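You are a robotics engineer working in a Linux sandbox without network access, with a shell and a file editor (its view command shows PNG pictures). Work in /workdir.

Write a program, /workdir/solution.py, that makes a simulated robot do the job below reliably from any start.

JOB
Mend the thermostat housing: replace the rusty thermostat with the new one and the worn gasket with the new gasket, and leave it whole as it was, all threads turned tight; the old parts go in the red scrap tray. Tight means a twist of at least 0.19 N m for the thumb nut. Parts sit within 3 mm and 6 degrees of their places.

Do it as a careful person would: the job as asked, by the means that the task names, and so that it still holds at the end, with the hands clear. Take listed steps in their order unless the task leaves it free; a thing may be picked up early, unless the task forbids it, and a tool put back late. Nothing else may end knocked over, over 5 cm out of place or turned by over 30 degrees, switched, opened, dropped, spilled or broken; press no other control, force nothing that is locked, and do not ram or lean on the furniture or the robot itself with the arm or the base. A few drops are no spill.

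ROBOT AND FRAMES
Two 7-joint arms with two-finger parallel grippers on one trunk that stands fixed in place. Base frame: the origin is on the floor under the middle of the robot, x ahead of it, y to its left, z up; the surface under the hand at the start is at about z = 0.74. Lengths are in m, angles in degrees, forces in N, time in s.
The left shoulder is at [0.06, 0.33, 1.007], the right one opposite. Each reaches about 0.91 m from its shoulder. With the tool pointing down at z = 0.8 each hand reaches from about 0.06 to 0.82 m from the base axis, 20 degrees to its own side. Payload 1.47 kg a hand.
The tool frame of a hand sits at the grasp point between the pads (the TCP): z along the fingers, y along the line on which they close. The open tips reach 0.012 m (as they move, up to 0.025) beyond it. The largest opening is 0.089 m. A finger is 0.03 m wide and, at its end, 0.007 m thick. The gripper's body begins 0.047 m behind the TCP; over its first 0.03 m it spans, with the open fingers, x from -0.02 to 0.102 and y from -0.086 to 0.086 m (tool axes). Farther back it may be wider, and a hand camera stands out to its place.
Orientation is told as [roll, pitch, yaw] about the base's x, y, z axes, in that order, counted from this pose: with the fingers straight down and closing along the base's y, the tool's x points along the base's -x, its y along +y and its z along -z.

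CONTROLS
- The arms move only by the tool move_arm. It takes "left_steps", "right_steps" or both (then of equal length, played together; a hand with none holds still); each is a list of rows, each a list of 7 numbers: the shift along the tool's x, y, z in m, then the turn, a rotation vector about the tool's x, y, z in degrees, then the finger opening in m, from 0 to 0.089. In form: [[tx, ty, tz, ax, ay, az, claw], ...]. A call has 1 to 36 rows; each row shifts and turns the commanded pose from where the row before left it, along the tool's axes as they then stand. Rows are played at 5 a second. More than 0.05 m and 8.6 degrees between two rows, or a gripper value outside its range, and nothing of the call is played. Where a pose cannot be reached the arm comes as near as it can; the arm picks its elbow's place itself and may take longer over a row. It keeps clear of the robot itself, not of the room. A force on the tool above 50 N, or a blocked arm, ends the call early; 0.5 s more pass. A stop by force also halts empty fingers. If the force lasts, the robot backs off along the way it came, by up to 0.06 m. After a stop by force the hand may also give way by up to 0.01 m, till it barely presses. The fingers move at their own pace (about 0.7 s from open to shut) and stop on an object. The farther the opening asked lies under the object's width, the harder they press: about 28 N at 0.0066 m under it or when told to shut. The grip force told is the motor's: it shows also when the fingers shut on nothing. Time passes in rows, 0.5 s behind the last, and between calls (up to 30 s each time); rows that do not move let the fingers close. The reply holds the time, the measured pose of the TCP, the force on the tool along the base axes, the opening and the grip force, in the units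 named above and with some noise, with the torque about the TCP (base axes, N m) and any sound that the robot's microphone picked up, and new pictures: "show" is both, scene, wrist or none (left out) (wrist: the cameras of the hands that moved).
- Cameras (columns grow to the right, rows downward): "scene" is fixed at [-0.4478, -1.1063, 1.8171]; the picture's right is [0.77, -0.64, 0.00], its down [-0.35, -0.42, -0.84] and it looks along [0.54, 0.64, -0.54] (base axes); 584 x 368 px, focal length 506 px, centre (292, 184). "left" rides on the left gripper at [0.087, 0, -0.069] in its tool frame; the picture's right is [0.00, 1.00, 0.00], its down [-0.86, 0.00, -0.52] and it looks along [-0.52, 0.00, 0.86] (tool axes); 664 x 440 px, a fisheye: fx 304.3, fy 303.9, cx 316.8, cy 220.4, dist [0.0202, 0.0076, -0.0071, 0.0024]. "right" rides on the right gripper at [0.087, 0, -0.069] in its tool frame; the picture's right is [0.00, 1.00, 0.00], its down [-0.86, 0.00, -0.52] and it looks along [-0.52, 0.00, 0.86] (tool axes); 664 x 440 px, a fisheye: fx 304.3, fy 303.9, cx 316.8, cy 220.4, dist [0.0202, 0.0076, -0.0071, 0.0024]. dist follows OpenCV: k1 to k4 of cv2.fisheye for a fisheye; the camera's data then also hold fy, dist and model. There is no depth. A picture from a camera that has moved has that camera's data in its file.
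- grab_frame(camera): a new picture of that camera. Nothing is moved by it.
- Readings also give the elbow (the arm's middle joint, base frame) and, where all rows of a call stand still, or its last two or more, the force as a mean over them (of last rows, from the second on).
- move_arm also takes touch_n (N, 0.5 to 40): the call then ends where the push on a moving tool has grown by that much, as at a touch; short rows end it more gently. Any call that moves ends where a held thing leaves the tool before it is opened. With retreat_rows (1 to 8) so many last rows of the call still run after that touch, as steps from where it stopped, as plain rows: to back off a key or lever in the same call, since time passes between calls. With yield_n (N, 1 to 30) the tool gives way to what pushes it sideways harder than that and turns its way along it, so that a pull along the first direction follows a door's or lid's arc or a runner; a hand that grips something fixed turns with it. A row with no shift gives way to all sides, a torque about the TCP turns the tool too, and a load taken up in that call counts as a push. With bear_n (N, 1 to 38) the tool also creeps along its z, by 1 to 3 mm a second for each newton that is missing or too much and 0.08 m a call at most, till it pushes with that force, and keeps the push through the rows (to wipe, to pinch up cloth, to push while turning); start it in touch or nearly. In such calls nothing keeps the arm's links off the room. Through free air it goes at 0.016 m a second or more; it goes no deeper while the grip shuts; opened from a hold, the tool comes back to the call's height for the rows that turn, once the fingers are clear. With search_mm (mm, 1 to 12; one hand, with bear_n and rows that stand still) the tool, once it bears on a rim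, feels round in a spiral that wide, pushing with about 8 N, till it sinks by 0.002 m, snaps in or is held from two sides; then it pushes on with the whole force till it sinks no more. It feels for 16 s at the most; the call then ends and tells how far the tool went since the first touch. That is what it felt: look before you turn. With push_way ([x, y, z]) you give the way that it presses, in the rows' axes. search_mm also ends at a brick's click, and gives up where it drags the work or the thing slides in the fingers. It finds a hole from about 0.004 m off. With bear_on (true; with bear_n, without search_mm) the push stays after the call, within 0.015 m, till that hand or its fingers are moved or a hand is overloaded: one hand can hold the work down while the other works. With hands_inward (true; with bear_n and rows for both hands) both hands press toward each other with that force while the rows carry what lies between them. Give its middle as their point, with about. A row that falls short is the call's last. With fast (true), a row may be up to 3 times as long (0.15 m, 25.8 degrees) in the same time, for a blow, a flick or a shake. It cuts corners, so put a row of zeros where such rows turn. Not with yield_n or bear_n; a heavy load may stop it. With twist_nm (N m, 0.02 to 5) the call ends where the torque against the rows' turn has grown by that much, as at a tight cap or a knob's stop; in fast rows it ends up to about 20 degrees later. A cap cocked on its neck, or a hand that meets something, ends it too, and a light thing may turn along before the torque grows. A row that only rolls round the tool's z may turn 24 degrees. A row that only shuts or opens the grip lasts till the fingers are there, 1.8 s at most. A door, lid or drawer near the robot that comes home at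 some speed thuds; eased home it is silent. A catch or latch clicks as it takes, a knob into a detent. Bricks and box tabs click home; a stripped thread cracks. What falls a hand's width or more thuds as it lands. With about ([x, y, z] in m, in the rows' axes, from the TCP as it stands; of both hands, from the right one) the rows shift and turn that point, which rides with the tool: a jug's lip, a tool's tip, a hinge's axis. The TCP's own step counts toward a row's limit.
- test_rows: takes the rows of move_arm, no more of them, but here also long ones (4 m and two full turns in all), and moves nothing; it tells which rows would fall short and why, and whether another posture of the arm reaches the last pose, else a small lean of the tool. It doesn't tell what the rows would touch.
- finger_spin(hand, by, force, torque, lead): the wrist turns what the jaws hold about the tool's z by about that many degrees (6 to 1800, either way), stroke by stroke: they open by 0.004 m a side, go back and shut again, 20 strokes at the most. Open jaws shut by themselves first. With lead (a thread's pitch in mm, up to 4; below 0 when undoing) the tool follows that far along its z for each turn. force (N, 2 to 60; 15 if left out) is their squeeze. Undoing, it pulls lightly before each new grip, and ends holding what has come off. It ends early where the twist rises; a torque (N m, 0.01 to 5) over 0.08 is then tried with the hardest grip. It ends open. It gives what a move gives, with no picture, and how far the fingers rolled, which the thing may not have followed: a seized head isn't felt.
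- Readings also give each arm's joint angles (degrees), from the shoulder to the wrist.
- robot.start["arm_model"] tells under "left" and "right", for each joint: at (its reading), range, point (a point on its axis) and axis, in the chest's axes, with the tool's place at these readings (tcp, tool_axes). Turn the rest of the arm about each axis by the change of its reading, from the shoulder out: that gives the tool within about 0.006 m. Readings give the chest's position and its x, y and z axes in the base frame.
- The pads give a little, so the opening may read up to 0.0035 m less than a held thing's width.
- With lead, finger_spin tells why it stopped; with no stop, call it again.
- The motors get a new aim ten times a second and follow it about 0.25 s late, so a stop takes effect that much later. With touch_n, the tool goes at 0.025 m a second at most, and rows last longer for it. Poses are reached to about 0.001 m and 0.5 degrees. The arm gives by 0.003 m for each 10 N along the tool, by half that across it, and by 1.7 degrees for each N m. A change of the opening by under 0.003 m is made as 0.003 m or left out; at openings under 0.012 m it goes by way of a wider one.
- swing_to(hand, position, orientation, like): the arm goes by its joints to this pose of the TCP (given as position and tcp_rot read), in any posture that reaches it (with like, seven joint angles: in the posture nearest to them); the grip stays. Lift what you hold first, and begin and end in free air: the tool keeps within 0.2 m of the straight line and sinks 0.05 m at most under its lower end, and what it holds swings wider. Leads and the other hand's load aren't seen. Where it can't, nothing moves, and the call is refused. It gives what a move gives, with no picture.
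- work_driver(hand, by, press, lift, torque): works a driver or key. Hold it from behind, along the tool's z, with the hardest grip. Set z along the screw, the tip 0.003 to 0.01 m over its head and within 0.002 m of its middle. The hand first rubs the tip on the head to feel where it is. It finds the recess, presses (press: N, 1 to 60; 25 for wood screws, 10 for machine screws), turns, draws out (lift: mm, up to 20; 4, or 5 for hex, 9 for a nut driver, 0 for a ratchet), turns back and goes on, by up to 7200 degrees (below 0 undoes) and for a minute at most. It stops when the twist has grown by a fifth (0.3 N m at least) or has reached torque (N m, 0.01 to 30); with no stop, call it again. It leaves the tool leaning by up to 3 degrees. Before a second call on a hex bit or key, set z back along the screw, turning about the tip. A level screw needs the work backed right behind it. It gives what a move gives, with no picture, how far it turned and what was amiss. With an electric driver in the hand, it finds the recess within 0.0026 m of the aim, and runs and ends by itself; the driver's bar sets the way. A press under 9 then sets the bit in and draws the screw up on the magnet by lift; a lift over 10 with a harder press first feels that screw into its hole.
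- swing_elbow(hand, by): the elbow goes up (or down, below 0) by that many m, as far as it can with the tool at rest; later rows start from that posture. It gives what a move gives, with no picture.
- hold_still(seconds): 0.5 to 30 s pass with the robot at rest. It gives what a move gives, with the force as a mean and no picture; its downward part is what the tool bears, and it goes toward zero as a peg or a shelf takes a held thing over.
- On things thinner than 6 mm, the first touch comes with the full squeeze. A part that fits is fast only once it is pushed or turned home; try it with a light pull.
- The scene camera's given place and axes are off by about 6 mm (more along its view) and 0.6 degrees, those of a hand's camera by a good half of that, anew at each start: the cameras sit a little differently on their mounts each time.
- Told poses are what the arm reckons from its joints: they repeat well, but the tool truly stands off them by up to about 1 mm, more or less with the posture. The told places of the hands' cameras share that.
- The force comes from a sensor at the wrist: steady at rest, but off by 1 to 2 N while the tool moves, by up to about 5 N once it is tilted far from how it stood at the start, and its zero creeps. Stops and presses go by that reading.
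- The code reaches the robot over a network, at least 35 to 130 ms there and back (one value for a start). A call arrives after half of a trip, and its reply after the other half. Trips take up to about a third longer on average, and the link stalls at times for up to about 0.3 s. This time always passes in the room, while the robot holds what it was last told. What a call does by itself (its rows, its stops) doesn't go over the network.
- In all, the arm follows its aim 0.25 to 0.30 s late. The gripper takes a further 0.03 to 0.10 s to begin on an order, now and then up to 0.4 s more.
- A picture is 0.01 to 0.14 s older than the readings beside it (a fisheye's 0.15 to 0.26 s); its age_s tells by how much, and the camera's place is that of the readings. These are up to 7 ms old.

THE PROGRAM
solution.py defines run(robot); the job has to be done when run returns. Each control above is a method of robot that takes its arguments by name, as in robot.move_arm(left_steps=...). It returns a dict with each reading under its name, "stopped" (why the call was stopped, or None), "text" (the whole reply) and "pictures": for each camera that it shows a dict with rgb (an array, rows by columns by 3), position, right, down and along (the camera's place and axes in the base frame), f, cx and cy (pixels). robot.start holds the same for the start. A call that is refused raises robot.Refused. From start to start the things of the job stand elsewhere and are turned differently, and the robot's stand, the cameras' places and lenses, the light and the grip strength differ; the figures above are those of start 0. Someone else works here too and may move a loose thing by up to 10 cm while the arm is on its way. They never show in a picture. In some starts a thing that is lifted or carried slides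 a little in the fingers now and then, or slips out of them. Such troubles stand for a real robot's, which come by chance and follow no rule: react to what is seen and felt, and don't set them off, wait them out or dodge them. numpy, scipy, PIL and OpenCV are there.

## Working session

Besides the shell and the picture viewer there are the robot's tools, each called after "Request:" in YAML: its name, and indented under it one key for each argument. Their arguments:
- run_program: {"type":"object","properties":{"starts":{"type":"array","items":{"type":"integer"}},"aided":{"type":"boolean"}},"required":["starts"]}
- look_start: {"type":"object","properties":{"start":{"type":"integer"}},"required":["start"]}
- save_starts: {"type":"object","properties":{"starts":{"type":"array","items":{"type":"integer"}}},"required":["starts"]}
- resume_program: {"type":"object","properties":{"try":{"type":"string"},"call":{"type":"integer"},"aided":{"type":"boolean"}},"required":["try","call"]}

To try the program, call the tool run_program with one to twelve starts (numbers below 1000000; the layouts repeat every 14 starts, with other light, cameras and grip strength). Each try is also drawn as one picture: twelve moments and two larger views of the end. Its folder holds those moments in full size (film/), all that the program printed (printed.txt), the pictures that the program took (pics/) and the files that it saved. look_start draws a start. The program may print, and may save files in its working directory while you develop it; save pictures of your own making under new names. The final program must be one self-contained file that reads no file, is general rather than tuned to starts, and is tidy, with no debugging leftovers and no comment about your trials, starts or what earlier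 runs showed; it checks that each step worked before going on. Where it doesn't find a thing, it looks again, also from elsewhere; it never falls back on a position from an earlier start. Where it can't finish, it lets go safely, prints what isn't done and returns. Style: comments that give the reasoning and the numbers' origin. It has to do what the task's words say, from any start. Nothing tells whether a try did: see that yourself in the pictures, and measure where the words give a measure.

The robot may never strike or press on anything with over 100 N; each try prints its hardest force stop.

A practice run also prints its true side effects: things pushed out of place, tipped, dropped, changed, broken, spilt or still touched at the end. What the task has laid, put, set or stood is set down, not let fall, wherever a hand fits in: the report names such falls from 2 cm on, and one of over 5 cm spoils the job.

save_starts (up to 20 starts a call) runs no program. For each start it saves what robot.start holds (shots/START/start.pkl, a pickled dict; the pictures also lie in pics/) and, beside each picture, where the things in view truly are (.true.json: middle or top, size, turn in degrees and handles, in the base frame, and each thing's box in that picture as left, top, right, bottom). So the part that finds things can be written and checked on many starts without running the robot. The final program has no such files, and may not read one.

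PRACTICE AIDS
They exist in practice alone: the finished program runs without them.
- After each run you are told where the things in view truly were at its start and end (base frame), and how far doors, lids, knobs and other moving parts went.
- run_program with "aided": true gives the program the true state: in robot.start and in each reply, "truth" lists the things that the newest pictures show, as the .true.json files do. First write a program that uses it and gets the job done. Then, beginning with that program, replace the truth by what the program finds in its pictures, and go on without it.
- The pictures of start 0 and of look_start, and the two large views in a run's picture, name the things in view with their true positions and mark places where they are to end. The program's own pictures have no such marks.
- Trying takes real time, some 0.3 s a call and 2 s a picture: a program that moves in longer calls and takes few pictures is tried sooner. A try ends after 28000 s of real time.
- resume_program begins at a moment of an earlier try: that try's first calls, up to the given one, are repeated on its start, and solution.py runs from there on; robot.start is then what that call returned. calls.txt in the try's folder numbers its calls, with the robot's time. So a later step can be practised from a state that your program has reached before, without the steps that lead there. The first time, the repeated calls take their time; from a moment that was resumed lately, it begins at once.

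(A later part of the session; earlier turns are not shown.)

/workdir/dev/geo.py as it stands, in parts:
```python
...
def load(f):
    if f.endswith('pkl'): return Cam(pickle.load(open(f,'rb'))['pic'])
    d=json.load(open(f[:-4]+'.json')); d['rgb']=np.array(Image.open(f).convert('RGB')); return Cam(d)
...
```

```bash
cd /workdir; sed -n '/^def run/,$p' runs/010_start0/solution.py | head -70; head -c 2500 runs/010_start0/printed.txt; python - <<'EOF'
import pickle,numpy as np
s=pickle.load(open('/workdir/shots/0/start.pkl','rb'))
print(np.array(s['arm_model']['left']['range']).T)
import json
for i in range(14):
    s=pickle.load(open(f'/workdir/shots/{i}/start.pkl','rb')); print(i,s['left_position'],s['left_tcp_rot'],s['left_joint angles'],s['right_position'],s['right_joint angles'])
EOF
```

```text
def run(robot):
    b=Bot(robot); h='left'; t0=time.time()
    def show(rep,tag):
        print(tag,rep['t'],rep[h+'_position'],rep[h+'_tcp_rot'],'F',rep[h+'_force'],'T',rep[h+'_torque'],'w',rep[h+'_width'],'J7',rep[h+'_joint angles'][6],(rep['stopped'] or '')[:60],[(t['centre'][2],t['yaw']) for t in rep.get('truth',[]) if t['name']=='thumb nut' and t['centre'][2]>0.8],{k:v for k,v in rep.items() if 'sound' in k or 'heard' in k})
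    def mv(rows,tag,**kw):
        rep=b.up(robot.move_arm(**{h+'_steps':[[float(v) for v in r] for r in rows]},**kw)); show(rep,tag); return rep
    def roll(a,w,lead=0.0,step=23.9):
        n=int(np.ceil(abs(a)/step)); return [[0,0,lead*a/n/360,0,0,a/n,w]]*n
    j7=b.rd[h+'_joint angles'][6]
    mv([[0,0,-0.008,0,0,0,0.034]]+roll(-(165-j7),0.034)+[[0,0,0.0045,0,0,0,0.034],[0,0,0,0,0,0,0.0]],'rewind')
    for k in range(3):
        j7=b.rd[h+'_joint angles'][6]
        rep=mv(roll(min(j7+165,214),0.0,0.00125,6),'turn',twist_nm=0.12)
        if rep['stopped']: break
        j7=b.rd[h+'_joint angles'][6]
        mv([[0,0,-0.005,0,0,0,0.034]]+roll(-(165-j7),0.034)+[[0,0,0.005,0,0,0,0.034],[0,0,0,0,0,0,0.0]],'rewind')
    rep=b.up(robot.hold_still(seconds=0.5)); show(rep,'hold')
    b.snap(h,'a')
    for k in range(24):
        rep=mv([[0,0,0,0,0,3,0]],'tight')
        if 'crack' in rep['text']: print(rep['text'])
    mv([[0,0,0,0,0,0,0.04]],'open')
rewind 744.0 [0.6451, 0.1743, 0.8671] [-0.1, -0.5, -26.9] F [-0.2, -0.7, 0.5] T [0.0, -0.04, 0.0] w 0.0255 J7 156.0  [(0.835, 101.0)] {}
turn 751.8 [0.6447, 0.1745, 0.8664] [0.1, 0.4, 119.3] F [0.6, -1.1, 0.4] T [0.02, 0.19, 0.02] w 0.0255 J7 -42.9  [(0.834, -113.0)] {}
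rewind 755.4 [0.6452, 0.1738, 0.8671] [-0.1, -0.4, -32.8] F [-0.6, -0.9, 0.7] T [-0.01, 0.02, 0.03] w 0.0255 J7 150.6  [(0.834, -113.0)] {}
turn 760.8 [0.6444, 0.1742, 0.8664] [0.3, -0.1, -161.7] F [-0.3, -1.7, 0.5] T [0.07, 0.04, -0.13] w 0.0255 J7 30.8 stopped in row 23 (left hand): the torque grew by the amount [(0.834, 119.0)] {}
hold 761.9 [0.6444, 0.1742, 0.8664] [0.3, -0.1, -161.5] F [0.0, -1.1, 0.6] T [0.06, 0.03, -0.06] w 0.0255 J7 31.0  [(0.834, 119.0)] {}
tight 762.7 [0.6444, 0.1742, 0.8664] [0.3, -0.1, -164.2] F [-0.3, -0.7, 0.6] T [0.04, -0.02, 0.15] w 0.0255 J7 28.4  [(0.834, 116.0)] {}
tight 763.5 [0.6444, 0.1742, 0.8664] [0.3, -0.1, -167.0] F [-0.1, -0.5, 0.3] T [0.04, -0.02, 0.19] w 0.0255 J7 25.9  [(0.834, 113.0)] {}
tight 764.3 [0.6444, 0.1742, 0.8664] [0.3, -0.1, -169.9] F [0.1, -0.3, 0.4] T [0.07, 0.04, 0.24] w 0.0255 J7 23.2  [(0.834, 110.0)] {}
tight 765.1 [0.6445, 0.1743, 0.8664] [0.3, -0.1, -172.9] F [0.0, -0.7, 0.4] T [0.08, 0.0, 0.32] w 0.0255 J7 20.3  [(0.834, 108.0)] {}
tight 765.9 [0.6447, 0.1743, 0.8664] [0.3, -0.1, -175.8] F [0.4, -0.8, 0.2] T [0.0, 0.03, 0.33] w 0.0255 J7 17.6  [(0.834, 106.0)] {}
tight 766.6 [0.6447, 0.1743, 0.8664] [0.3, -0.1, -178.5] F [0.4, -0.6, 0.4] T [0.0, 0.04, 0.37] w 0.0255 J7 15.1  [(0.834, 105.0)] {}
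tight 767.4 [0.6447, 0.1743, 0.8664] [0.2, -0.1, 178.4] F [-0.2, -0.5, 0.6] T [0.09, -0.01, 0.42] w 0.0255 J7 12.3  [(0.834, 104.0)] {}
tight 768.2 [0.6447, 0.1743, 0.8664] [0.2, -0.1, 175.4] F [-0.1, -0.9, 0.5] T [0.08, -0.02, 0.37] w 0.0259 J7 9.5  [(0.834, 102.0)] {}
tight 769.0 [0.6445, 0.1744, 0.8664] [0.2, -0.1, 172.1] F [-0.7, -0.9, 0.4] T [0.08, -0.01, 0.3] w 0.0259 J7 6.4  [(0.834, 102.0)] {}
tight 769.8 [0.6445, 0.1744, 0.8664] [0.2, -0.1, 169.3] F [0.2, -0.3, 0.2] T [0.05, 0.02, 0.37] w 0.0259 J7 3.8  [(0.834, 102.0)] {}
tight 770.6 [0.6443, 0.1745, 0.8664] [0.2, -0.1, 166.2] F [-0.2, -0.2, 0.3] T [0.08, 0.01, 0.25] w 0.0259 J7 0.9  [(0.834, 102.0)] {}
tight 771.4 [0.6443, 0.1745, 0.8664] [0.2, -0.1, 163.0] F [-0.1, -0.7, 0.5] T [0.07, -0.04, 0.19] w 0.0255 J7 -2.0  [(0.834, 102.0)] {}
tight 772.1 [0.6444, 0.1746, 0.8664] [0.3, 0.1, 160.0] F [0.1, -0.6, 0.6] T [0.04, -0.01, 0.27] w 0.0255 J7 -4.9  [(0.834, 102.0)] {}
tight[[-175. -116. -175.   -3. -175.  -95. -175.]
 [ 175.  118.  175.  181.  175.  178.  175.]]
0 [0.3963, 0.239, 1.1067] [0.0, -0.1, 0.1] [74.8, -36.7, -40.6, 116.5, -22.9, 92.7, -140.8] [0.3852, -0.0701, 1.1323] [38.0, -10.7, 0.5, 101.3, 0.1, 89.5, -141.5]
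1 [0.3756, 0.1119, 1.1181] [0.0, 0.0, 0.1] [51.3, -18.0, -13.4, 109.9, -4.2, 87.7, -141.2] [0.3172, -0.2295, 1.1383] [63.0, -42.3, -23.8, 120.1, -16.0, 99.4, -137.8]
2 [0.376, 0.1097, 1.1609] [0.0, 0.0, 0.1] [50.7, -15.6, -12.7, 100.6, -3.4, 94.6, -141.7] [0.3574, -0.1587, 1.0988] [61.6, -28.9, -23.4, 119.8, -11.0, 87.0, -138.7]
3 [0.364, 0.1447, 1.1165] [0.0, 0.0, 0.1] [69.9, -26.9, -28.5, 114.3, -12.5, 89.7, -135.8] [0.357, -0.1631, 1.1589] [69.6, -28.2, -27.6, 107.9, -12.7, 97.1, -136.7]
4 [0.3686, 0.2798, 1.1027] [0.0, 0.0, 0.0] [48.7, -36.7, -26.5, 122.9, -15.5, 90.9, -153.3] [0.3808, -0.0916, 1.1133] [48.9, -14.8, -10.3, 108.1, -2.6, 86.5, -140.9]
5 [0.3738, 0.1177, 1.1655] [0.0, -0.1, 0.0] [51.0, -16.7, -13.3, 100.8, -3.9, 95.4, -142.1] [0.3327, -0.2065, 1.1839] [68.3, -34.8, -25.8, 107.5, -14.9, 104.1, -137.0]
6 [0.4004, 0.232, 1.1029] [0.0, 0.0, 0.0] [78.0, -36.7, -42.5, 116.3, -23.9, 92.3, -139.4] [0.3825, -0.0847, 1.1827] [35.5, -10.0, 1.5, 91.9, 0.3, 98.0, -143.0]
7 [0.3362, 0.2015, 1.1629] [0.0, 0.0, 0.1] [58.9, -33.2, -21.1, 111.8, -11.6, 99.4, -140.9] [0.3854, -0.0709, 1.1053] [39.4, -11.8, -0.8, 106.7, -0.2, 85.0, -141.3]
8 [0.3996, 0.2348, 1.1052] [0.0, 0.1, 0.1] [53.7, -27.9, -28.2, 116.9, -12.8, 88.3, -151.1] [0.3768, -0.1039, 1.1128] [49.5, -16.9, -11.5, 109.9, -3.3, 86.8, -141.4]
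9 [0.3834, 0.0804, 1.0836] [0.0, 0.0, 0.0] [44.8, -13.6, -6.2, 112.0, -1.5, 81.6, -141.0] [0.3902, -0.2482, 1.1046] [76.3, -40.2, -41.0, 117.9, -25.1, 94.1, -139.4]
10 [0.3374, 0.1993, 1.1316] [0.0, 0.0, 0.0] [67.8, -37.2, -26.9, 117.9, -16.0, 96.0, -135.8] [0.369, -0.1318, 1.1739] [60.0, -19.3, -20.6, 100.6, -6.7, 97.5, -140.4]
11 [0.3732, 0.1176, 1.1448] [0.0, 0.0, 0.0] [56.5, -18.3, -17.6, 105.3, -5.5, 92.3, -140.5] [0.3653, -0.1405, 1.1612] [60.9, -22.0, -21.5, 104.8, -7.9, 95.8, -139.9]
12 [0.3878, 0.2525, 1.1102] [-0.1, -0.1, 0.1] [73.6, -39.5, -39.5, 117.4, -23.9, 94.5, -140.8] [0.3782, -0.101, 1.0847] [48.8, -17.0, -11.0, 114.7, -3.2, 82.1, -141.3]
13 [0.3754, 0.1125, 1.1689] [0.0, 0.0, 0.1] [39.1, -15.1, -3.6, 99.2, -0.9, 95.9, -144.4] [0.3935, -0.2434, 1.0825] [75.9, -39.8, -42.2, 121.3, -25.4, 90.5, -139.2]
```

```bash
cd /workdir; ls; ls dev dev/src; wc -l dev/src/*; cat dev/build.sh; cat dev/src/00_head.py dev/src/10_shapes.py
```

```text
dev
pics
runs
shots
solution.py
start0
dev:
base.py
build.sh
devtail.py
dims.py
dv.py
geo.py
lib.py
maps.py
mont.py
mounts.pkl
src
t1.py
t10.py
t11.py
t12.py
t2.py
t3.py
t4.py
t5.py
t6.py
t7.py
t8.py
t9.py

dev/src:
00_head.py
10_shapes.py
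15_models.py
17_gripper.py
20_view.py
25_fit.py
30_hand.py
   66 dev/src/00_head.py
  137 dev/src/10_shapes.py
   52 dev/src/15_models.py
   28 dev/src/17_gripper.py
   94 dev/src/20_view.py
  185 dev/src/25_fit.py
  120 dev/src/30_hand.py
  682 total
#!/bin/bash
cd /workdir/dev; cat src/[0-9]*.py > lib.py
import time
from collections import namedtuple

import cv2
import numpy as np
from scipy.spatial import ConvexHull
from scipy.spatial.transform import Rotation

MM = 0.001
BENCH = 0.74  # height of the bench top, from the job's description
X, Y, Z = np.eye(3)


class Trouble(Exception):
    """A step that could not be done; the text says why."""


# ---------------------------------------------------------------------------
# Poses: 4 x 4 matrices, lengths in m, angles in degrees
# ---------------------------------------------------------------------------

def unit(v):
    return v / (np.linalg.norm(v, axis=-1, keepdims=True) + 1e-12)


def turn(vector):
    return Rotation.from_rotvec(vector, degrees=True).as_matrix()


def turn_vector(matrix):
    return Rotation.from_matrix(matrix).as_rotvec(degrees=True)


def pose(place=(0, 0, 0), axes=None):
    result = np.eye(4)
    result[:3, 3] = place
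    if axes is not None:
        result[:3, :3] = axes
    return result


def inverse(frame):
    return pose(-frame[:3, :3].T @ frame[:3, 3], frame[:3, :3].T)


def carry_points(frame, points):
    return points @ frame[:3, :3].T + frame[:3, 3]


def shifted(frame, by):
    return pose(frame[:3, 3] + by, frame[:3, :3])


def angle_between(a, b):
    return np.degrees(np.arctan2(np.linalg.norm(np.cross(a, b)), np.dot(a, b)))


def swing_between(a, b):
    """The rotation vector of the shortest turn that takes direction a to b."""
    return unit(np.cross(a, b)) * angle_between(a, b)


def nudged(frame, change, pivot):
    """frame shifted by change[:3] and turned by change[3:] about pivot, in its own axes."""
    axes = turn(change[3:])
    return frame @ pose(change[:3] + pivot - axes @ pivot, axes)


# ---------------------------------------------------------------------------
# Shapes: every thing is a few convex pieces, given in mm
# ---------------------------------------------------------------------------

def ring(radius, x=0.0, y=0.0, corners=32):
    a = np.arange(corners) * 2 * np.pi / corners
    return np.column_stack([x + radius * np.cos(a), y + radius * np.sin(a)])


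def level(outline, z):
    return np.column_stack([outline, np.full(len(outline), z)])


def prism(outline, low, high):
    return np.vstack([level(outline, low), level(outline, high)])


def box(xs, ys, zs):
    return np.array([(x, y, z) for x in xs for y in ys for z in zs], float)


def rounded(half_x, half_y, radius):
    return np.vstack([ring(radius, sx * (half_x - radius), sy * (half_y - radius), 16)
                      for sx in (-1, 1) for sy in (-1, 1)])


def tube(radius, start, end):
    start, end = np.array(start, float), np.array(end, float)
    circle = level(ring(radius), 0) @ turn(swing_between(Z, end - start)).T
    return np.vstack([circle + start, circle + end])


class Piece:
    """The convex hull of some points, less round holes (x, y, radius) along z.

    A piece without a colour is only roughly known: it hides things and is kept
    clear of, but its edges are not looked for."""

    def __init__(self, points, colour=None, holes=()):
        self.points = np.asarray(points, float) * MM
        self.colour = colour
        self.holes = np.array(holes, float).reshape(-1, 3) * MM
        self.hull = ConvexHull(self.points)
        self.planes = np.unique(self.hull.equations.round(7), axis=0)
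        self.middle = (self.points.min(0) + self.points.max(0)) / 2
        self.radius = np.linalg.norm(self.points - self.middle, axis=1).max()

    def gap(self, points):
        """How far points lie outside (never overrated); below 0 inside."""
        return (points @ self.planes[:, :3].T + self.planes[:, 3]).max(1)

    def hides(self, points, eye):
        """Which of the points this piece covers as seen from eye."""
        ray = eye - points
        near = np.linalg.norm(np.cross(unit(ray), self.middle - points), axis=1) < self.radius
        start, ray = points[near], ray[near]
        # 0.1 mm of slack keeps a point on the surface from hiding itself.
        depth = start @ self.planes[:, :3].T + self.planes[:, 3] + 0.1 * MM
        rate = ray @ self.planes[:, :3].T
        reach = -depth / np.where(np.abs(rate) < 1e-12, 1e-12, rate)
        enter = np.where(rate <= -1e-12, reach, 0).max(1, initial=0)
        leave = np.where(rate > -1e-12, reach, 1).min(1, initial=1)
        hit = enter < leave
        for x, y, radius in self.holes:
            ends = [start[:, :2] + t[:, None] * ray[:, :2] - (x, y) for t in (enter, leave)]
            hit &= np.maximum(*(np.linalg.norm(e, axis=1) for e in ends)) > radius + 0.1 * MM
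        near[near] = hit
        return near

    def edges(self, step):
        """Rows of: point on an edge, its direction, the normals of its two faces, length."""
        rows = []
        normals = self.hull.equations[:, :3]
        for face, neighbours in enumerate(self.hull.neighbors):
            for corner, other in enumerate(neighbours):
                if other > face and normals[face] @ normals[other] < 0.9999:
                    a, b = self.points[np.delete(self.hull.simplices[face], corner)]
                    length = np.linalg.norm(b - a)
                    count = max(1, round(length / step))
                    rows += [[*(a + (b - a) * (k + 0.5) / count), *unit(b - a),
                              *normals[face], *normals[other], length / count] for k in range(count)]
        for x, y, radius in self.holes:
            count = max(16, round(2 * np.pi * radius / step))
            for out in level(ring(1, corners=count), 0):
                for z, side in ((self.points[:, 2].min(), -1), (self.points[:, 2].max(), 1)):
                    rows.append([*((x, y, z) + radius * out), *np.cross(Z, out),
                                 *(side * Z), *-out, 2 * np.pi * radius / count])
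        return np.array(rows)


# Edge points that a camera sees, in the thing's frame. out points across the
# edge, away from the thing; rim marks the edges with background behind them.
Edges = namedtuple("Edges", "point out length colour rim")


def pick_edges(edges, which):
    return Edges(*(field[which] for field in edges))


class Shape:
    def __init__(self, pieces, step=2.5, creases=True):
        self.pieces, self.creases = pieces, creases
        self.points = np.vstack([piece.points for piece in pieces])
        self.middle = (self.points.min(0) + self.points.max(0)) / 2
        self.radius = np.linalg.norm(self.points - self.middle, axis=1).max()
        rows, colours = [np.zeros((0, 13))], []
        for piece in pieces:
            if piece.colour:
                found = piece.edges(step * MM)
                # Where pieces of one colour join there is no edge to be seen.
                for other in pieces:
                    if other is not piece and other.colour == piece.colour:
                        found = found[other.gap(found[:, :3]) > 0.05 * MM]
                rows.append(found)
                colours += [piece.colour] * len(found)
        self.rows, self.colours = np.vstack(rows), np.array(colours)

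    def gap(self, points):
        return np.min([piece.gap(points) for piece in self.pieces], axis=0)

    def hides(self, points, eye):
        return np.any([piece.hides(points, eye) for piece in self.pieces], axis=0)

    def seen_from(self, eye):
        point, along, one, two = (self.rows[:, k:k + 3] for k in (0, 3, 6, 9))
        sight = eye - point
        facing = [(normal * sight).sum(1) > 0 for normal in (one, two)]
        rim = facing[0] != facing[1]
        # Faces that meet at over 30 degrees make a crease; the rest are facets of a curve.
        shown = rim | (facing[0] & facing[1] & ((one * two).sum(1) < 0.87) & self.creases)
        shown[shown] = ~self.hides(point[shown], eye)
        out = unit(np.cross(along, sight))
        out *= np.where((out * (one + two)).sum(1) < 0, -1, 1)[:, None]
        length = self.rows[:, 12] * np.linalg.norm(np.cross(along, unit(sight)), axis=1)
        return pick_edges(Edges(point, out, length, self.colours, rim), shown)
```

```bash
cd /workdir; cat dev/src/15_models.py dev/src/17_gripper.py dev/src/20_view.py
```

```text
# The sizes below were measured in pictures of the hand cameras. The housing's
# origin is on the bench under its bore, a part's in the middle of its underside;
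# in place, all have the housing's axes: studs along y, spout toward x.
STUD = 54


def flange(inset=0.0):
    return np.vstack([ring(38 - inset, corners=48), ring(15 - inset, 0, STUD), ring(15 - inset, 0, -STUD)])


def lathe(*steps):
    return np.vstack([level(ring(radius), z) for radius, z in steps])


def pipe(radius, stations, colour):
    """A bent pipe through stations (x, z, lean from upright)."""
    circles = [level(ring(radius), 0) @ turn(Y * lean).T + (x, 0, z) for x, z, lean in stations]
    return [Piece(np.vstack(pair), colour) for pair in zip(circles, circles[1:])]


def gasket_shape(colour):
    holes = [(0, STUD, 5), (0, -STUD, 5), (0, 0, 25.3)]
    return Shape([Piece(prism(flange(0.4), 0, 3.6), colour, holes)]
                 + [Piece(box((s * near, s * 55.6), (-8.7, 8.7), (0, high)), colour)
                    for s in (-1, 1) for near, high in ((30, 3.6), (47.2, 11.3))])


def thermostat_shape(metal, dome):
    return Shape([Piece(prism(ring(26.35, corners=48), 26.5, 29), metal),
                  Piece(lathe((17.1, 29), (13, 32.5), (7, 34.5)), dome),
                  Piece(np.vstack([box((-6, 6), (-21, 21), (29,)), box((-6, 6), (-11, 11), (46.4,))]), metal),
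                  Piece(prism(ring(15), 0, 26.5))], step=1.5)


HOUSING = Shape(
    [Piece(prism(rounded(62.2, 105.2, 8.8), 0, 7.1), "black"),
     Piece(prism(flange(), 52, 63.2), "grey", [(0, 0, 28)]),
     Piece(prism(ring(34), 7, 60)),
     Piece(box((-5, 5), (-64, 64), (7, 52))),
     Piece(box((-65, 65), (-12, 12), (18, 42)))]
    + [Piece(prism(ring(3.7, 0, y, 16), 63.2, 86), "grey") for y in (-STUD, STUD)]
    + [Piece(prism(ring(10, x, y, 12), 7, 15)) for x in (-48, 48) for y in (-91, 91)], step=3)
OUTLET = Shape([Piece(prism(flange(), 0.5, 8.7), "grey", [(0, STUD, 4.9), (0, -STUD, 4.9)]),
                Piece(lathe((29.2, 8.7), (29.2, 17), (27, 25), (17, 33)))]
               + pipe(17, [(0, 25, 0), (0, 47, 0), (3, 53.8, 47), (31.8, 80.6, 47)], "grey"))
NUT = Shape([Piece(prism(ring(9), 0, 20.8), "brass"), Piece(prism(ring(12.8), 20.8, 30.5), "black")], step=1.5)
TRAY = Shape([Piece(np.vstack([level(rounded(107, 72, 12), 0), level(rounded(110, 75, 12), 23)]), "red")], step=8)
# The leaflet is a tent card that leans back; its origin is the middle of its front edge.
LEAFLET = Shape([Piece(np.vstack([box((0, 187), (-210, 210), (4,)), box((146,), (-210, 210), (262,))]),
                       "grey")], step=10)


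def finger_tip(opening):
    """How far the tips reach beyond the TCP: 12 mm when open, 25 mm when shut, along an arc."""
    return np.interp(opening, (0, 0.02, 0.035, 0.06, 0.075, 0.089), (0.025, 0.025, 0.024, 0.0205, 0.017, 0.012))


def finger_boxes(opening):
    """Corners of the fingers and their links in the tool frame."""
    tip, half = finger_tip(opening) / MM, opening / 2 / MM
    # From the tip back: half width, thickness, and the stretch that has them.
    stretches = ((15, 7, 0, 18), (15, 11, 18, 38), (19, 19, 38, 55), (19, 34, 55, 72))
    return [box((-x, x), (side * half, side * (half + thick)), (tip - near, tip - far)) * MM
            for side in (-1, 1) for x, thick, near, far in stretches]


def open_fingers():
    """The outline of the wide open fingers: blade, pad, and the links that hide the rest."""
    pieces = []
    for s in (-1, 1):
        pieces += [Piece(box((-16.06, 16.06), (s * 45, s * 51.35), (10, -26)), "black"),
                   Piece(box((-13.77, 13.77), (s * 44, s * 45), (10.55, -26)), "black"),
                   Piece(box((-20, 20), (s * 50, s * 64), (-4, -60))),
                   Piece(box((-20, 20), (s * 43, s * 64), (-23, -60)))]
    return Shape(pieces, step=1, creases=False)


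FINGERS = open_fingers()


# ---------------------------------------------------------------------------
# Pictures
# ---------------------------------------------------------------------------

def ramp(value, low, high):
    return np.clip((value - low) / (high - low), 0, 1)


def sample(image, pixels):
    """The image's values at pixels (any shape, last axis column and row)."""
    flat = pixels.reshape(-1, 2).astype(np.float32)
    grid = np.resize(flat, (len(flat) // 1024 + 1, 1024, 2))
    values = cv2.remap(image, grid, None, cv2.INTER_LINEAR, borderMode=cv2.BORDER_REPLICATE)
    return values.reshape(-1, *image.shape[2:])[:len(flat)].reshape(pixels.shape[:-1] + image.shape[2:])


class Mount:
    """How a camera sits on its mount, as a correction to its told pose."""

    def __init__(self, picture, tool):
        self.place = carry_points(inverse(tool), np.array(picture["position"]))
        self.change = np.zeros(6)


class View:
    """A picture of a hand's camera."""

    def __init__(self, picture, mount, tool, opening):
        self.picture, self.mount, self.tool = picture, mount, tool
        axes = np.array([picture["right"], picture["down"], picture["along"]], float).T
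        # The place is reckoned from the TCP's reading, as that is what moves are aimed by.
        self.told = pose(carry_points(tool, mount.place), Rotation.from_matrix(axes).as_matrix())
        self.rgb = cv2.GaussianBlur(picture["rgb"].astype(np.float32), (0, 0), 0.8)
        self.clear = self.find_clear(opening)
        self.colours = self.find_colours()
        # Square roots of brightness: the grain is then about as strong in dark as in light.
        self.tone = np.sqrt(self.rgb)
        # Without the display gamma of 2.2, blur leaves an edge in its place.
        self.light = cv2.GaussianBlur(picture["rgb"].astype(np.float32) ** 2.2, (0, 0), 0.6)

    def camera(self, change=None):
        return nudged(self.told, self.mount.change if change is None else change, np.zeros(3))

    def project(self, points, change=None):
        """Pixels of points of the base frame, by OpenCV's fisheye model."""
        x, y, z = np.moveaxis(carry_points(inverse(self.camera(change)), points), -1, 0)
        radius = np.hypot(x, y) + 1e-12
        angle = np.arctan2(radius, z)
        k, square = self.picture["dist"], np.minimum(angle, 1.3) ** 2
        bent = angle * (1 + square * (k[0] + square * (k[1] + square * (k[2] + square * k[3])))) / radius
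        return np.stack([self.picture["cx"] + self.picture["f"] * bent * x,
                         self.picture["cy"] + self.picture["fy"] * bent * y], -1)

    def pixel_size(self, point):
        return np.linalg.norm(point - self.told[:3, 3]) / self.picture["f"]

    def find_clear(self, opening):
        """1 where neither the lens's black rim nor the gripper is in the picture."""
        rows, columns = self.rgb.shape[:2]
        clear = np.zeros((rows, columns), np.float32)
        cv2.circle(clear, (round(self.picture["cx"]), round(self.picture["cy"])), round(1.08 * self.picture["f"]), 1, -1)
        clear[:3], clear[-50:], clear[:, :3], clear[:, -3:] = 0, 0, 0, 0
        for corners in [] if opening is None else finger_boxes(opening):
            pixels = self.project(carry_points(self.tool, corners)).round().astype(np.int32)
            cv2.fillConvexPoly(clear, cv2.convexHull(pixels), 0)
        return cv2.erode(clear, np.ones((9, 9)))

    def find_colours(self):
        """For each colour, a map of how much the pixels look like it (0 to 1).

        Light and colour cast differ between cameras, so all is judged against the
        green of the bench, which fills most of any picture. Logarithms of ratios
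        stay the same in a shadow; the 10 added tames the grain of dark pixels."""
        red, green, blue = np.moveaxis(np.log(self.rgb + 10), -1, 0)
        warm, cold, light = red - green, blue - green, (red + green + blue) / 3
        bench = (self.clear > 0) & (warm + cold < -0.25) & (cold < 0.1) & (warm < 0)
        if not bench.any():
            raise Trouble("the bench is not in the picture")
        for _ in range(2):
            middle = [np.median(channel[bench]) for channel in (warm, cold, light)]
            bench = (self.clear > 0) & (np.hypot(warm - middle[0], cold - middle[1]) < 0.12)
        warm, cold, light = warm - middle[0], cold - middle[1], light - middle[2]
        # Measured (warm, cold): grey things (0.18, 0.16), the new gasket (-0.23, 0.52),
        # the tray (1.1, 0.1), brass (0.45, -0.45), wood (0.4, -0.16), rust (0.3 to 0.55, 0).
        thing = np.maximum(ramp(np.hypot(warm, cold), 0.10, 0.20), ramp(-light, 0.8, 1.1))
        grey = thing * ramp(np.hypot(warm - 0.18, cold - 0.16), 0.24, 0.14)
        red = ramp(warm, 0.7, 0.95)
        return {"bench": 1 - thing, "grey": grey, "red": red,
                "black": grey * ramp(light, 0.0, -0.3),
                "blue": ramp(cold - warm, 0.25, 0.55),
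                "brass": ramp(-cold, 0.15, 0.35),
                "rust": thing * (1 - red) * ramp(warm - cold, 0.1, 0.25) * ramp(light, 0.0, -0.3)}
```

```bash
cd /workdir; cat dev/src/25_fit.py dev/src/30_hand.py
```

```text
# ---------------------------------------------------------------------------
# Finding a shape in pictures
# ---------------------------------------------------------------------------

RANDOM = np.random.default_rng(0)


def spread_of(across, up, tilt, yaw):
    """How far off a pose may be (mm, mm, degrees, degrees), as three shifts and three turns."""
    return np.array([across * MM, across * MM, up * MM, tilt, tilt, yaw]) + 1e-9


def hidden(points, view, covers):
    """Which points lie behind one of covers, a list of (shape, frame)."""
    result = np.zeros(len(points), bool)
    for shape, frame in covers:
        back = inverse(frame)
        result |= shape.hides(carry_points(back, points), carry_points(back, view.camera()[:3, 3]))
    return result


def visible_edges(shape, frame, view, covers=(), most=400):
    edges = shape.seen_from(carry_points(inverse(frame), view.camera()[:3, 3]))
    shown = np.flatnonzero(~hidden(carry_points(frame, edges.point), view, covers))
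    return pick_edges(edges, RANDOM.permutation(shown)[:most])


def likeness(view, edges, frames, across):
    """For each of frames, how well the picture shows the edges there (at best near 1).

    It compares the places that lie `across` to either side of each edge: the inner
    one should have the piece's colour, the outer one not, and at least they should
    differ. Each colour counts alike, so that a small brass sleeve is missed as much
    as a big black head."""
    if not len(edges.point):
        return np.zeros(len(frames))
    step = max(across, 1.5 * view.pixel_size(carry_points(frames[0], edges.point[0])))
    inner, outer = (view.project((edges.point + side * step * edges.out) @ frames[:, :3, :3].transpose(0, 2, 1)
                                 + frames[:, None, :3, 3]) for side in (-1, 1))
    weight = sample(view.clear, (inner + outer) / 2) * edges.length
    differ = ramp(np.linalg.norm(sample(view.tone, inner) - sample(view.tone, outer), axis=-1), 0.3, 2)

    def mean(values, which):
        # What is mostly out of sight counts for less.
        return (values * weight[:, which]).sum(1) / np.maximum(weight[:, which].sum(1), 0.5 * edges.length[which].sum())

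    scores = []
    for colour in sorted(set(edges.colour[edges.rim])):
        which = edges.rim & (edges.colour == colour)
        inside, outside = (sample(view.colours[colour], pixels[:, which]) for pixels in (inner, outer))
        scores.append(mean(inside * (1 - outside), which))
    return 0.7 * np.mean(scores or [0], axis=0) + 0.3 * mean(differ, slice(None))


def scan(shape, colour, rests, view, middle, reach, covers=(), most=4):
    """The likeliest poses of a shape within reach of middle, by trying a whole grid.

    rests are the poses that it may have at the origin of the bench."""
    step = shape.radius / 7
    line = np.arange(-reach, reach + step, step)
    spots = np.stack(np.meshgrid(line + middle[0], line + middle[1], [BENCH]), -1).reshape(-1, 3)
    height = Z * np.mean([carry_points(rest, shape.middle)[2] for rest in rests])
    # Only spots are tried that show the colour and have some bare bench round them.
    for name, probes, share in ((colour, level(np.vstack([ring(0.25, corners=5), ring(0.55, corners=9)]), 0), 0.1),
                                ("bench", level(ring(1.15, corners=12), 0), 0.2)):
        pixels = view.project(spots[:, None] + probes * shape.radius + height * (name == colour))
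        spots = spots[(sample(view.colours[name], pixels) * sample(view.clear, pixels)).mean(1) > share]
    spots = spots[~hidden(spots + height, view, covers)]
    # Within a tile the shape is seen from much the same side, so its edges are worked out once.
    tiles = np.floor(spots[:, :2] / max(0.15, 2 * shape.radius)) @ (1, 1000)
    found = []
    for tile in np.unique(tiles):
        for rest in rests:
            frames = np.tile(rest, ((tiles == tile).sum(), 1, 1))
            frames[:, :3, 3] += spots[tiles == tile]
            edges = visible_edges(shape, frames[len(frames) // 2], view, most=80)
            score = likeness(view, edges, frames, 0.6 * step)
            found += [(score[k], frames[k]) for k in np.argsort(-score)[:3]]
    best = []
    for _, frame in sorted(found, key=lambda pair: -pair[0]):
        apart = [np.linalg.norm(carry_points(frame - other, shape.points), axis=1).mean() for other in best]
        if len(best) < most and min(apart, default=1) > 0.4 * shape.radius:
            best.append(frame)
    return best


def settle(shape, frame, views, spread, covers=(), rounds=10):
    """The pose near frame that looks best, by a random search that narrows down."""
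    edges = [visible_edges(shape, frame, view, covers, 160) for view in views]
    middle, scatter = np.zeros(6), np.eye(6)
    for _ in range(rounds):
        tries = RANDOM.multivariate_normal(middle, scatter, 200)
        tries[0] = middle
        changes = tries * spread
        frames = np.tile(np.eye(4), (len(tries), 1, 1))
        frames[:, :3, :3] = turn(changes[:, 3:])
        frames[:, :3, 3] = changes[:, :3] + shape.middle - frames[:, :3, :3] @ shape.middle
        across = min(np.std(changes[:, :3], axis=0).max() / 2, shape.radius / 12)
        score = np.mean([likeness(v, e, frame @ frames, across) for v, e in zip(views, edges)], axis=0)
        best = tries[np.argsort(0.003 * (tries ** 2).sum(1) - score)[:20]]
        middle, scatter = best.mean(0), 0.3 * scatter + np.cov(best.T)
    return nudged(frame, middle * spread, shape.middle)


Match = namedtuple("Match", "point pixel normal weight length")


def match_edges(shape, frame, view, covers, reach):
    """Look up to reach pixels to both sides of each edge for the true one."""
    edges = visible_edges(shape, frame, view, covers)
    pixels = view.project(carry_points(frame, edges.point))
    normal = view.project(carry_points(frame, edges.point + 0.2 * MM * edges.out)) - pixels
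    length = edges.length * np.linalg.norm(normal, axis=1) / (0.2 * MM)
    normal = unit(normal)
    offsets = np.arange(-reach - 1, reach + 1.1, 0.5)
    line = pixels[:, None] + offsets[:, None] * normal[:, None]
    tangent = normal[:, None, ::-1] * (1, -1)
    profile = np.mean([sample(view.light, line + k * tangent) for k in (-1, 0, 1)], axis=0)
    # Scaled so that a step counts as it would in view.tone.
    profile *= 0.23 * (profile.mean(1, keepdims=True) + 1) ** -0.77
    slope = np.linalg.norm(profile[:, 2:] - profile[:, :-2], axis=2)
    offsets, rows = offsets[2:-2], np.arange(len(pixels))
    peaks = slope[:, 1:-1] * (slope[:, 1:-1] >= np.maximum(slope[:, :-2], slope[:, 2:]))
    # Of two edges, the nearer is taken unless the other is much sharper.
    at = np.argmax(np.sqrt(peaks) * np.exp(-(offsets / reach) ** 2), axis=1)
    before, top, after = (slope[rows, at + k] for k in range(3))
    offset = offsets[at] + 0.25 * np.clip((after - before) / (2 * top - before - after + 1e-6), -1, 1)
    found = pixels + offset[:, None] * normal
    # A crease within 4 pixels of a rim would be mistaken for it.
    apart = pixels[:, None] - pixels[edges.rim]
    crowded = (np.abs((apart * normal[:, None]).sum(2)) < 4) & (np.linalg.norm(apart, axis=2) < 7)
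    usable = np.minimum(length, 6) * (sample(view.clear, found) > 0.99) * (edges.rim | ~crowded.any(1))
    return Match(edges.point, found, normal, usable * ramp(peaks[rows, at], 0.15, 0.6), usable)


# quality is the share of the edges that lie within a pixel of a true one, and
# likeness how well the colours agree.
Fit = namedtuple("Fit", "frame quality likeness")
# The cameras are off by a good half of 6 mm and 0.6 degrees, more along their view.
MOUNT_SPREAD = spread_of(2, 5, 0.25, 0.25)


def refine(shape, frame, views, spread, covers=(), reaches=(3, 2, 1.5), finger_views=()):
    """Fit the edges to a fraction of a pixel.

    With finger_views, pictures of the open fingers, the camera's mount is fitted too."""
    mount = finger_views[0].mount if finger_views else None
    unknown = np.concatenate([np.zeros(6), mount.change / MOUNT_SPREAD if mount else []])

    def sightings(values):
        if mount:
            mount.change = values[6:] * MOUNT_SPREAD
        where = nudged(frame, values[:6] * spread, shape.middle)
        return [(shape, where, view, covers) for view in views] + [(FINGERS, v.tool, v, ()) for v in finger_views]

    def misses(values):
        return np.concatenate([((view.project(carry_points(where, match.point)) - match.pixel) * match.normal).sum(1)
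                               for (_, where, view, _), match in zip(sightings(values), matches)])

    for reach in reaches:
        matches = [match_edges(*sighting, reach) for sighting in sightings(unknown)]
        weight = np.concatenate([match.weight for match in matches])
        miss = misses(unknown)
        rates = np.array([(misses(unknown + nudge) - miss) / 0.001 for nudge in 0.001 * np.eye(len(unknown))]).T
        step = np.zeros(len(unknown))
        for _ in range(4):
            # Neighbouring errors are alike, so 20 pixels of edge count as one measurement
            # good to 0.3 pixels. A stray match counts less the farther off it is.
            trust = weight / 20 / 0.3 ** 2 / (1 + ((miss + rates @ step) / (0.5 * reach)) ** 2) ** 2
            step = -np.linalg.solve((rates.T * trust) @ rates + np.eye(len(step)), (rates.T * trust) @ miss + unknown)
        unknown = unknown + step
    quality = (weight * (np.abs(misses(unknown)) < 1)).sum() / (sum(match.length.sum() for match in matches) + 20)
    fitted = nudged(frame, unknown[:6] * spread, shape.middle)
    alike = [likeness(view, visible_edges(shape, fitted, view, covers), fitted[None], MM)[0] for view in views]
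    return Fit(fitted, quality, max(alike, default=0))


def align_camera(view):
    """Correct a camera's mount by where it shows its own open fingers; gives the fit's quality."""
    view.mount.change = np.zeros(6)
    seen = settle(FINGERS, view.tool, [view], spread_of(4, 6, 0, 0), rounds=14)
    view.mount.change[:3] = view.told[:3, :3].T @ (view.tool - seen)[:3, 3]
    return refine(FINGERS, view.tool, [], spread_of(0, 0, 0, 0), reaches=(4, 3, 2, 1.5), finger_views=[view]).quality


# ---------------------------------------------------------------------------
# The arms
# ---------------------------------------------------------------------------

DOWN = np.diag([-1.0, 1.0, -1.0])  # the tool's axes at roll, pitch and yaw 0
WIDE = 0.089
STILL = np.zeros(6)


def tool_down(place, yaw):
    return pose(place, turn(Z * yaw) @ DOWN)


class Arm:
    """The joints of one arm, from robot.start["arm_model"]."""

    def __init__(self, start, name):
        model = start["arm_model"][name]
        self.side = 1 if name == "left" else -1
        chest = pose(start["chest position"], np.array(start["chest axes"]).T)
        self.at, self.range = np.array(model["at"]), np.array(model["range"])
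        self.points = carry_points(chest, np.array(model["point"]))
        self.axes = unit(np.array(model["axis"]) @ chest[:3, :3].T)
        self.home = chest @ pose(model["tcp"], Rotation.from_matrix(np.array(model["tool_axes"]).T).as_matrix())
        self.shoulder = self.points[0]

    def chain(self, joints):
        """The tool's pose at these joint angles, and each joint's point and axis."""
        moved, points, axes = np.eye(4), [], []
        for point, axis, spin in zip(self.points, self.axes, turn(self.axes * (joints - self.at)[:, None])):
            points.append(carry_points(moved, point))
            axes.append(moved[:3, :3] @ axis)
            moved = moved @ pose(point - spin @ point, spin)
        return moved @ self.home, np.array(points), np.array(axes)

    def posture(self, tool):
        """Joint angles for a tool pose with the elbow up, or None if out of reach.

        The third joint sets the elbow. It is turned aside only where the last joint
        would otherwise stand at its stop."""
        out = tool[:3, 3] - 0.247 * tool[:3, 2] - self.shoulder  # the wrist is 0.247 m behind the TCP
        if not 0.3 < np.linalg.norm(out) < 0.73:
            return None
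        heading = np.degrees(np.arctan2(out[1], out[0]))
        wound = np.degrees(np.arctan2(-out @ tool[:3, 1], -out @ tool[:3, 0])) % 360 - 180
        free = [0, 1, 3, 4, 5, 6]
        for elbow in (0, 25, -25):
            joints = np.array([-self.side * heading, 20, elbow, 90, 0, 70, self.side * wound])
            for _ in range(15):
                now, points, axes = self.chain(joints)
                miss = np.r_[tool[:3, 3] - now[:3, 3], np.radians(turn_vector(tool[:3, :3] @ now[:3, :3].T))]
                if np.abs(miss).max() < 1e-4:
                    break
                rates = np.hstack([np.cross(axes, now[:3, 3] - points), axes])[free].T
                step = np.degrees(np.linalg.lstsq(rates, miss, rcond=None)[0])
                joints[free] += step / max(1, np.abs(step).max() / 25)
            else:
                return None
            joints[6] = (joints[6] + 180) % 360 - 180
            # The elbow is straight near 25 degrees and the wrist at 0: both are stayed away from.
            if joints[3] < 46 or joints[5] < 15:
                return None
            if np.all((joints > self.range[:, 0] + 4) & (joints < self.range[:, 1] - 4)):
                return joints
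        return None


class Hand:
    """One arm in motion. It keeps track of the commanded pose, from which all rows count."""

    def __init__(self, robot, name, readings):
        self.robot, self.name, self.readings = robot, name, readings
        self.arm = Arm(robot.start, name)
        self.mount = Mount()
        self.aim = self.tool()
        self.opening = min(self.read("width"), WIDE)

    def read(self, what):
        return np.array(self.readings[f"{self.name}_{what}"], float)

    def tool(self):
        axes = Rotation.from_euler("xyz", self.read("tcp_rot"), degrees=True).as_matrix()
        return pose(self.read("position"), axes @ DOWN)

    def call(self, control, **options):
        reply = getattr(self.robot, control)(**options)
        self.readings.update(reply)
        return reply

    def play(self, rows, **options):
        """Play rows (shift, turn and, if it differs from the present one, opening); True if stopped early."""
        steps = [[float(value) for value in (*row, self.opening)[:7]] for row in rows]
        stopped = self.call("move_arm", **{f"{self.name}_steps": steps}, **options)["stopped"]
        if stopped:
            self.aim = self.tool()
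        else:
            for row in steps:
                self.aim = self.aim @ pose(row[:3], turn(row[3:6]))
        return bool(stopped)

    def rows_to(self, goal, step=0.03):
        change = inverse(self.aim) @ goal
        shift, spin = change[:3, 3], turn_vector(change[:3, :3])
        count = max(1, int(np.ceil(max(np.linalg.norm(shift) / step, np.linalg.norm(spin) / 8))))
        return [(*(turn(-spin * k / count) @ shift / count), *(spin / count)) for k in range(count)]

    def swing(self, goal, joints):
        angles = Rotation.from_matrix(goal[:3, :3] @ DOWN).as_euler("xyz", degrees=True)
        reply = self.call("swing_to", hand=self.name, position=goal[:3, 3].tolist(),
                          orientation=angles.tolist(), like=joints.tolist())
        self.aim = self.tool() if reply["stopped"] else goal
        return bool(reply["stopped"])

    def look(self):
        """A picture. It is up to 0.26 s old, so the arm first gets time to come to rest."""
        self.play([STILL], show="wrist")
        picture = self.readings["pictures"][self.name]
        return View(picture, self.mount, self.tool(), self.read("width"))
```

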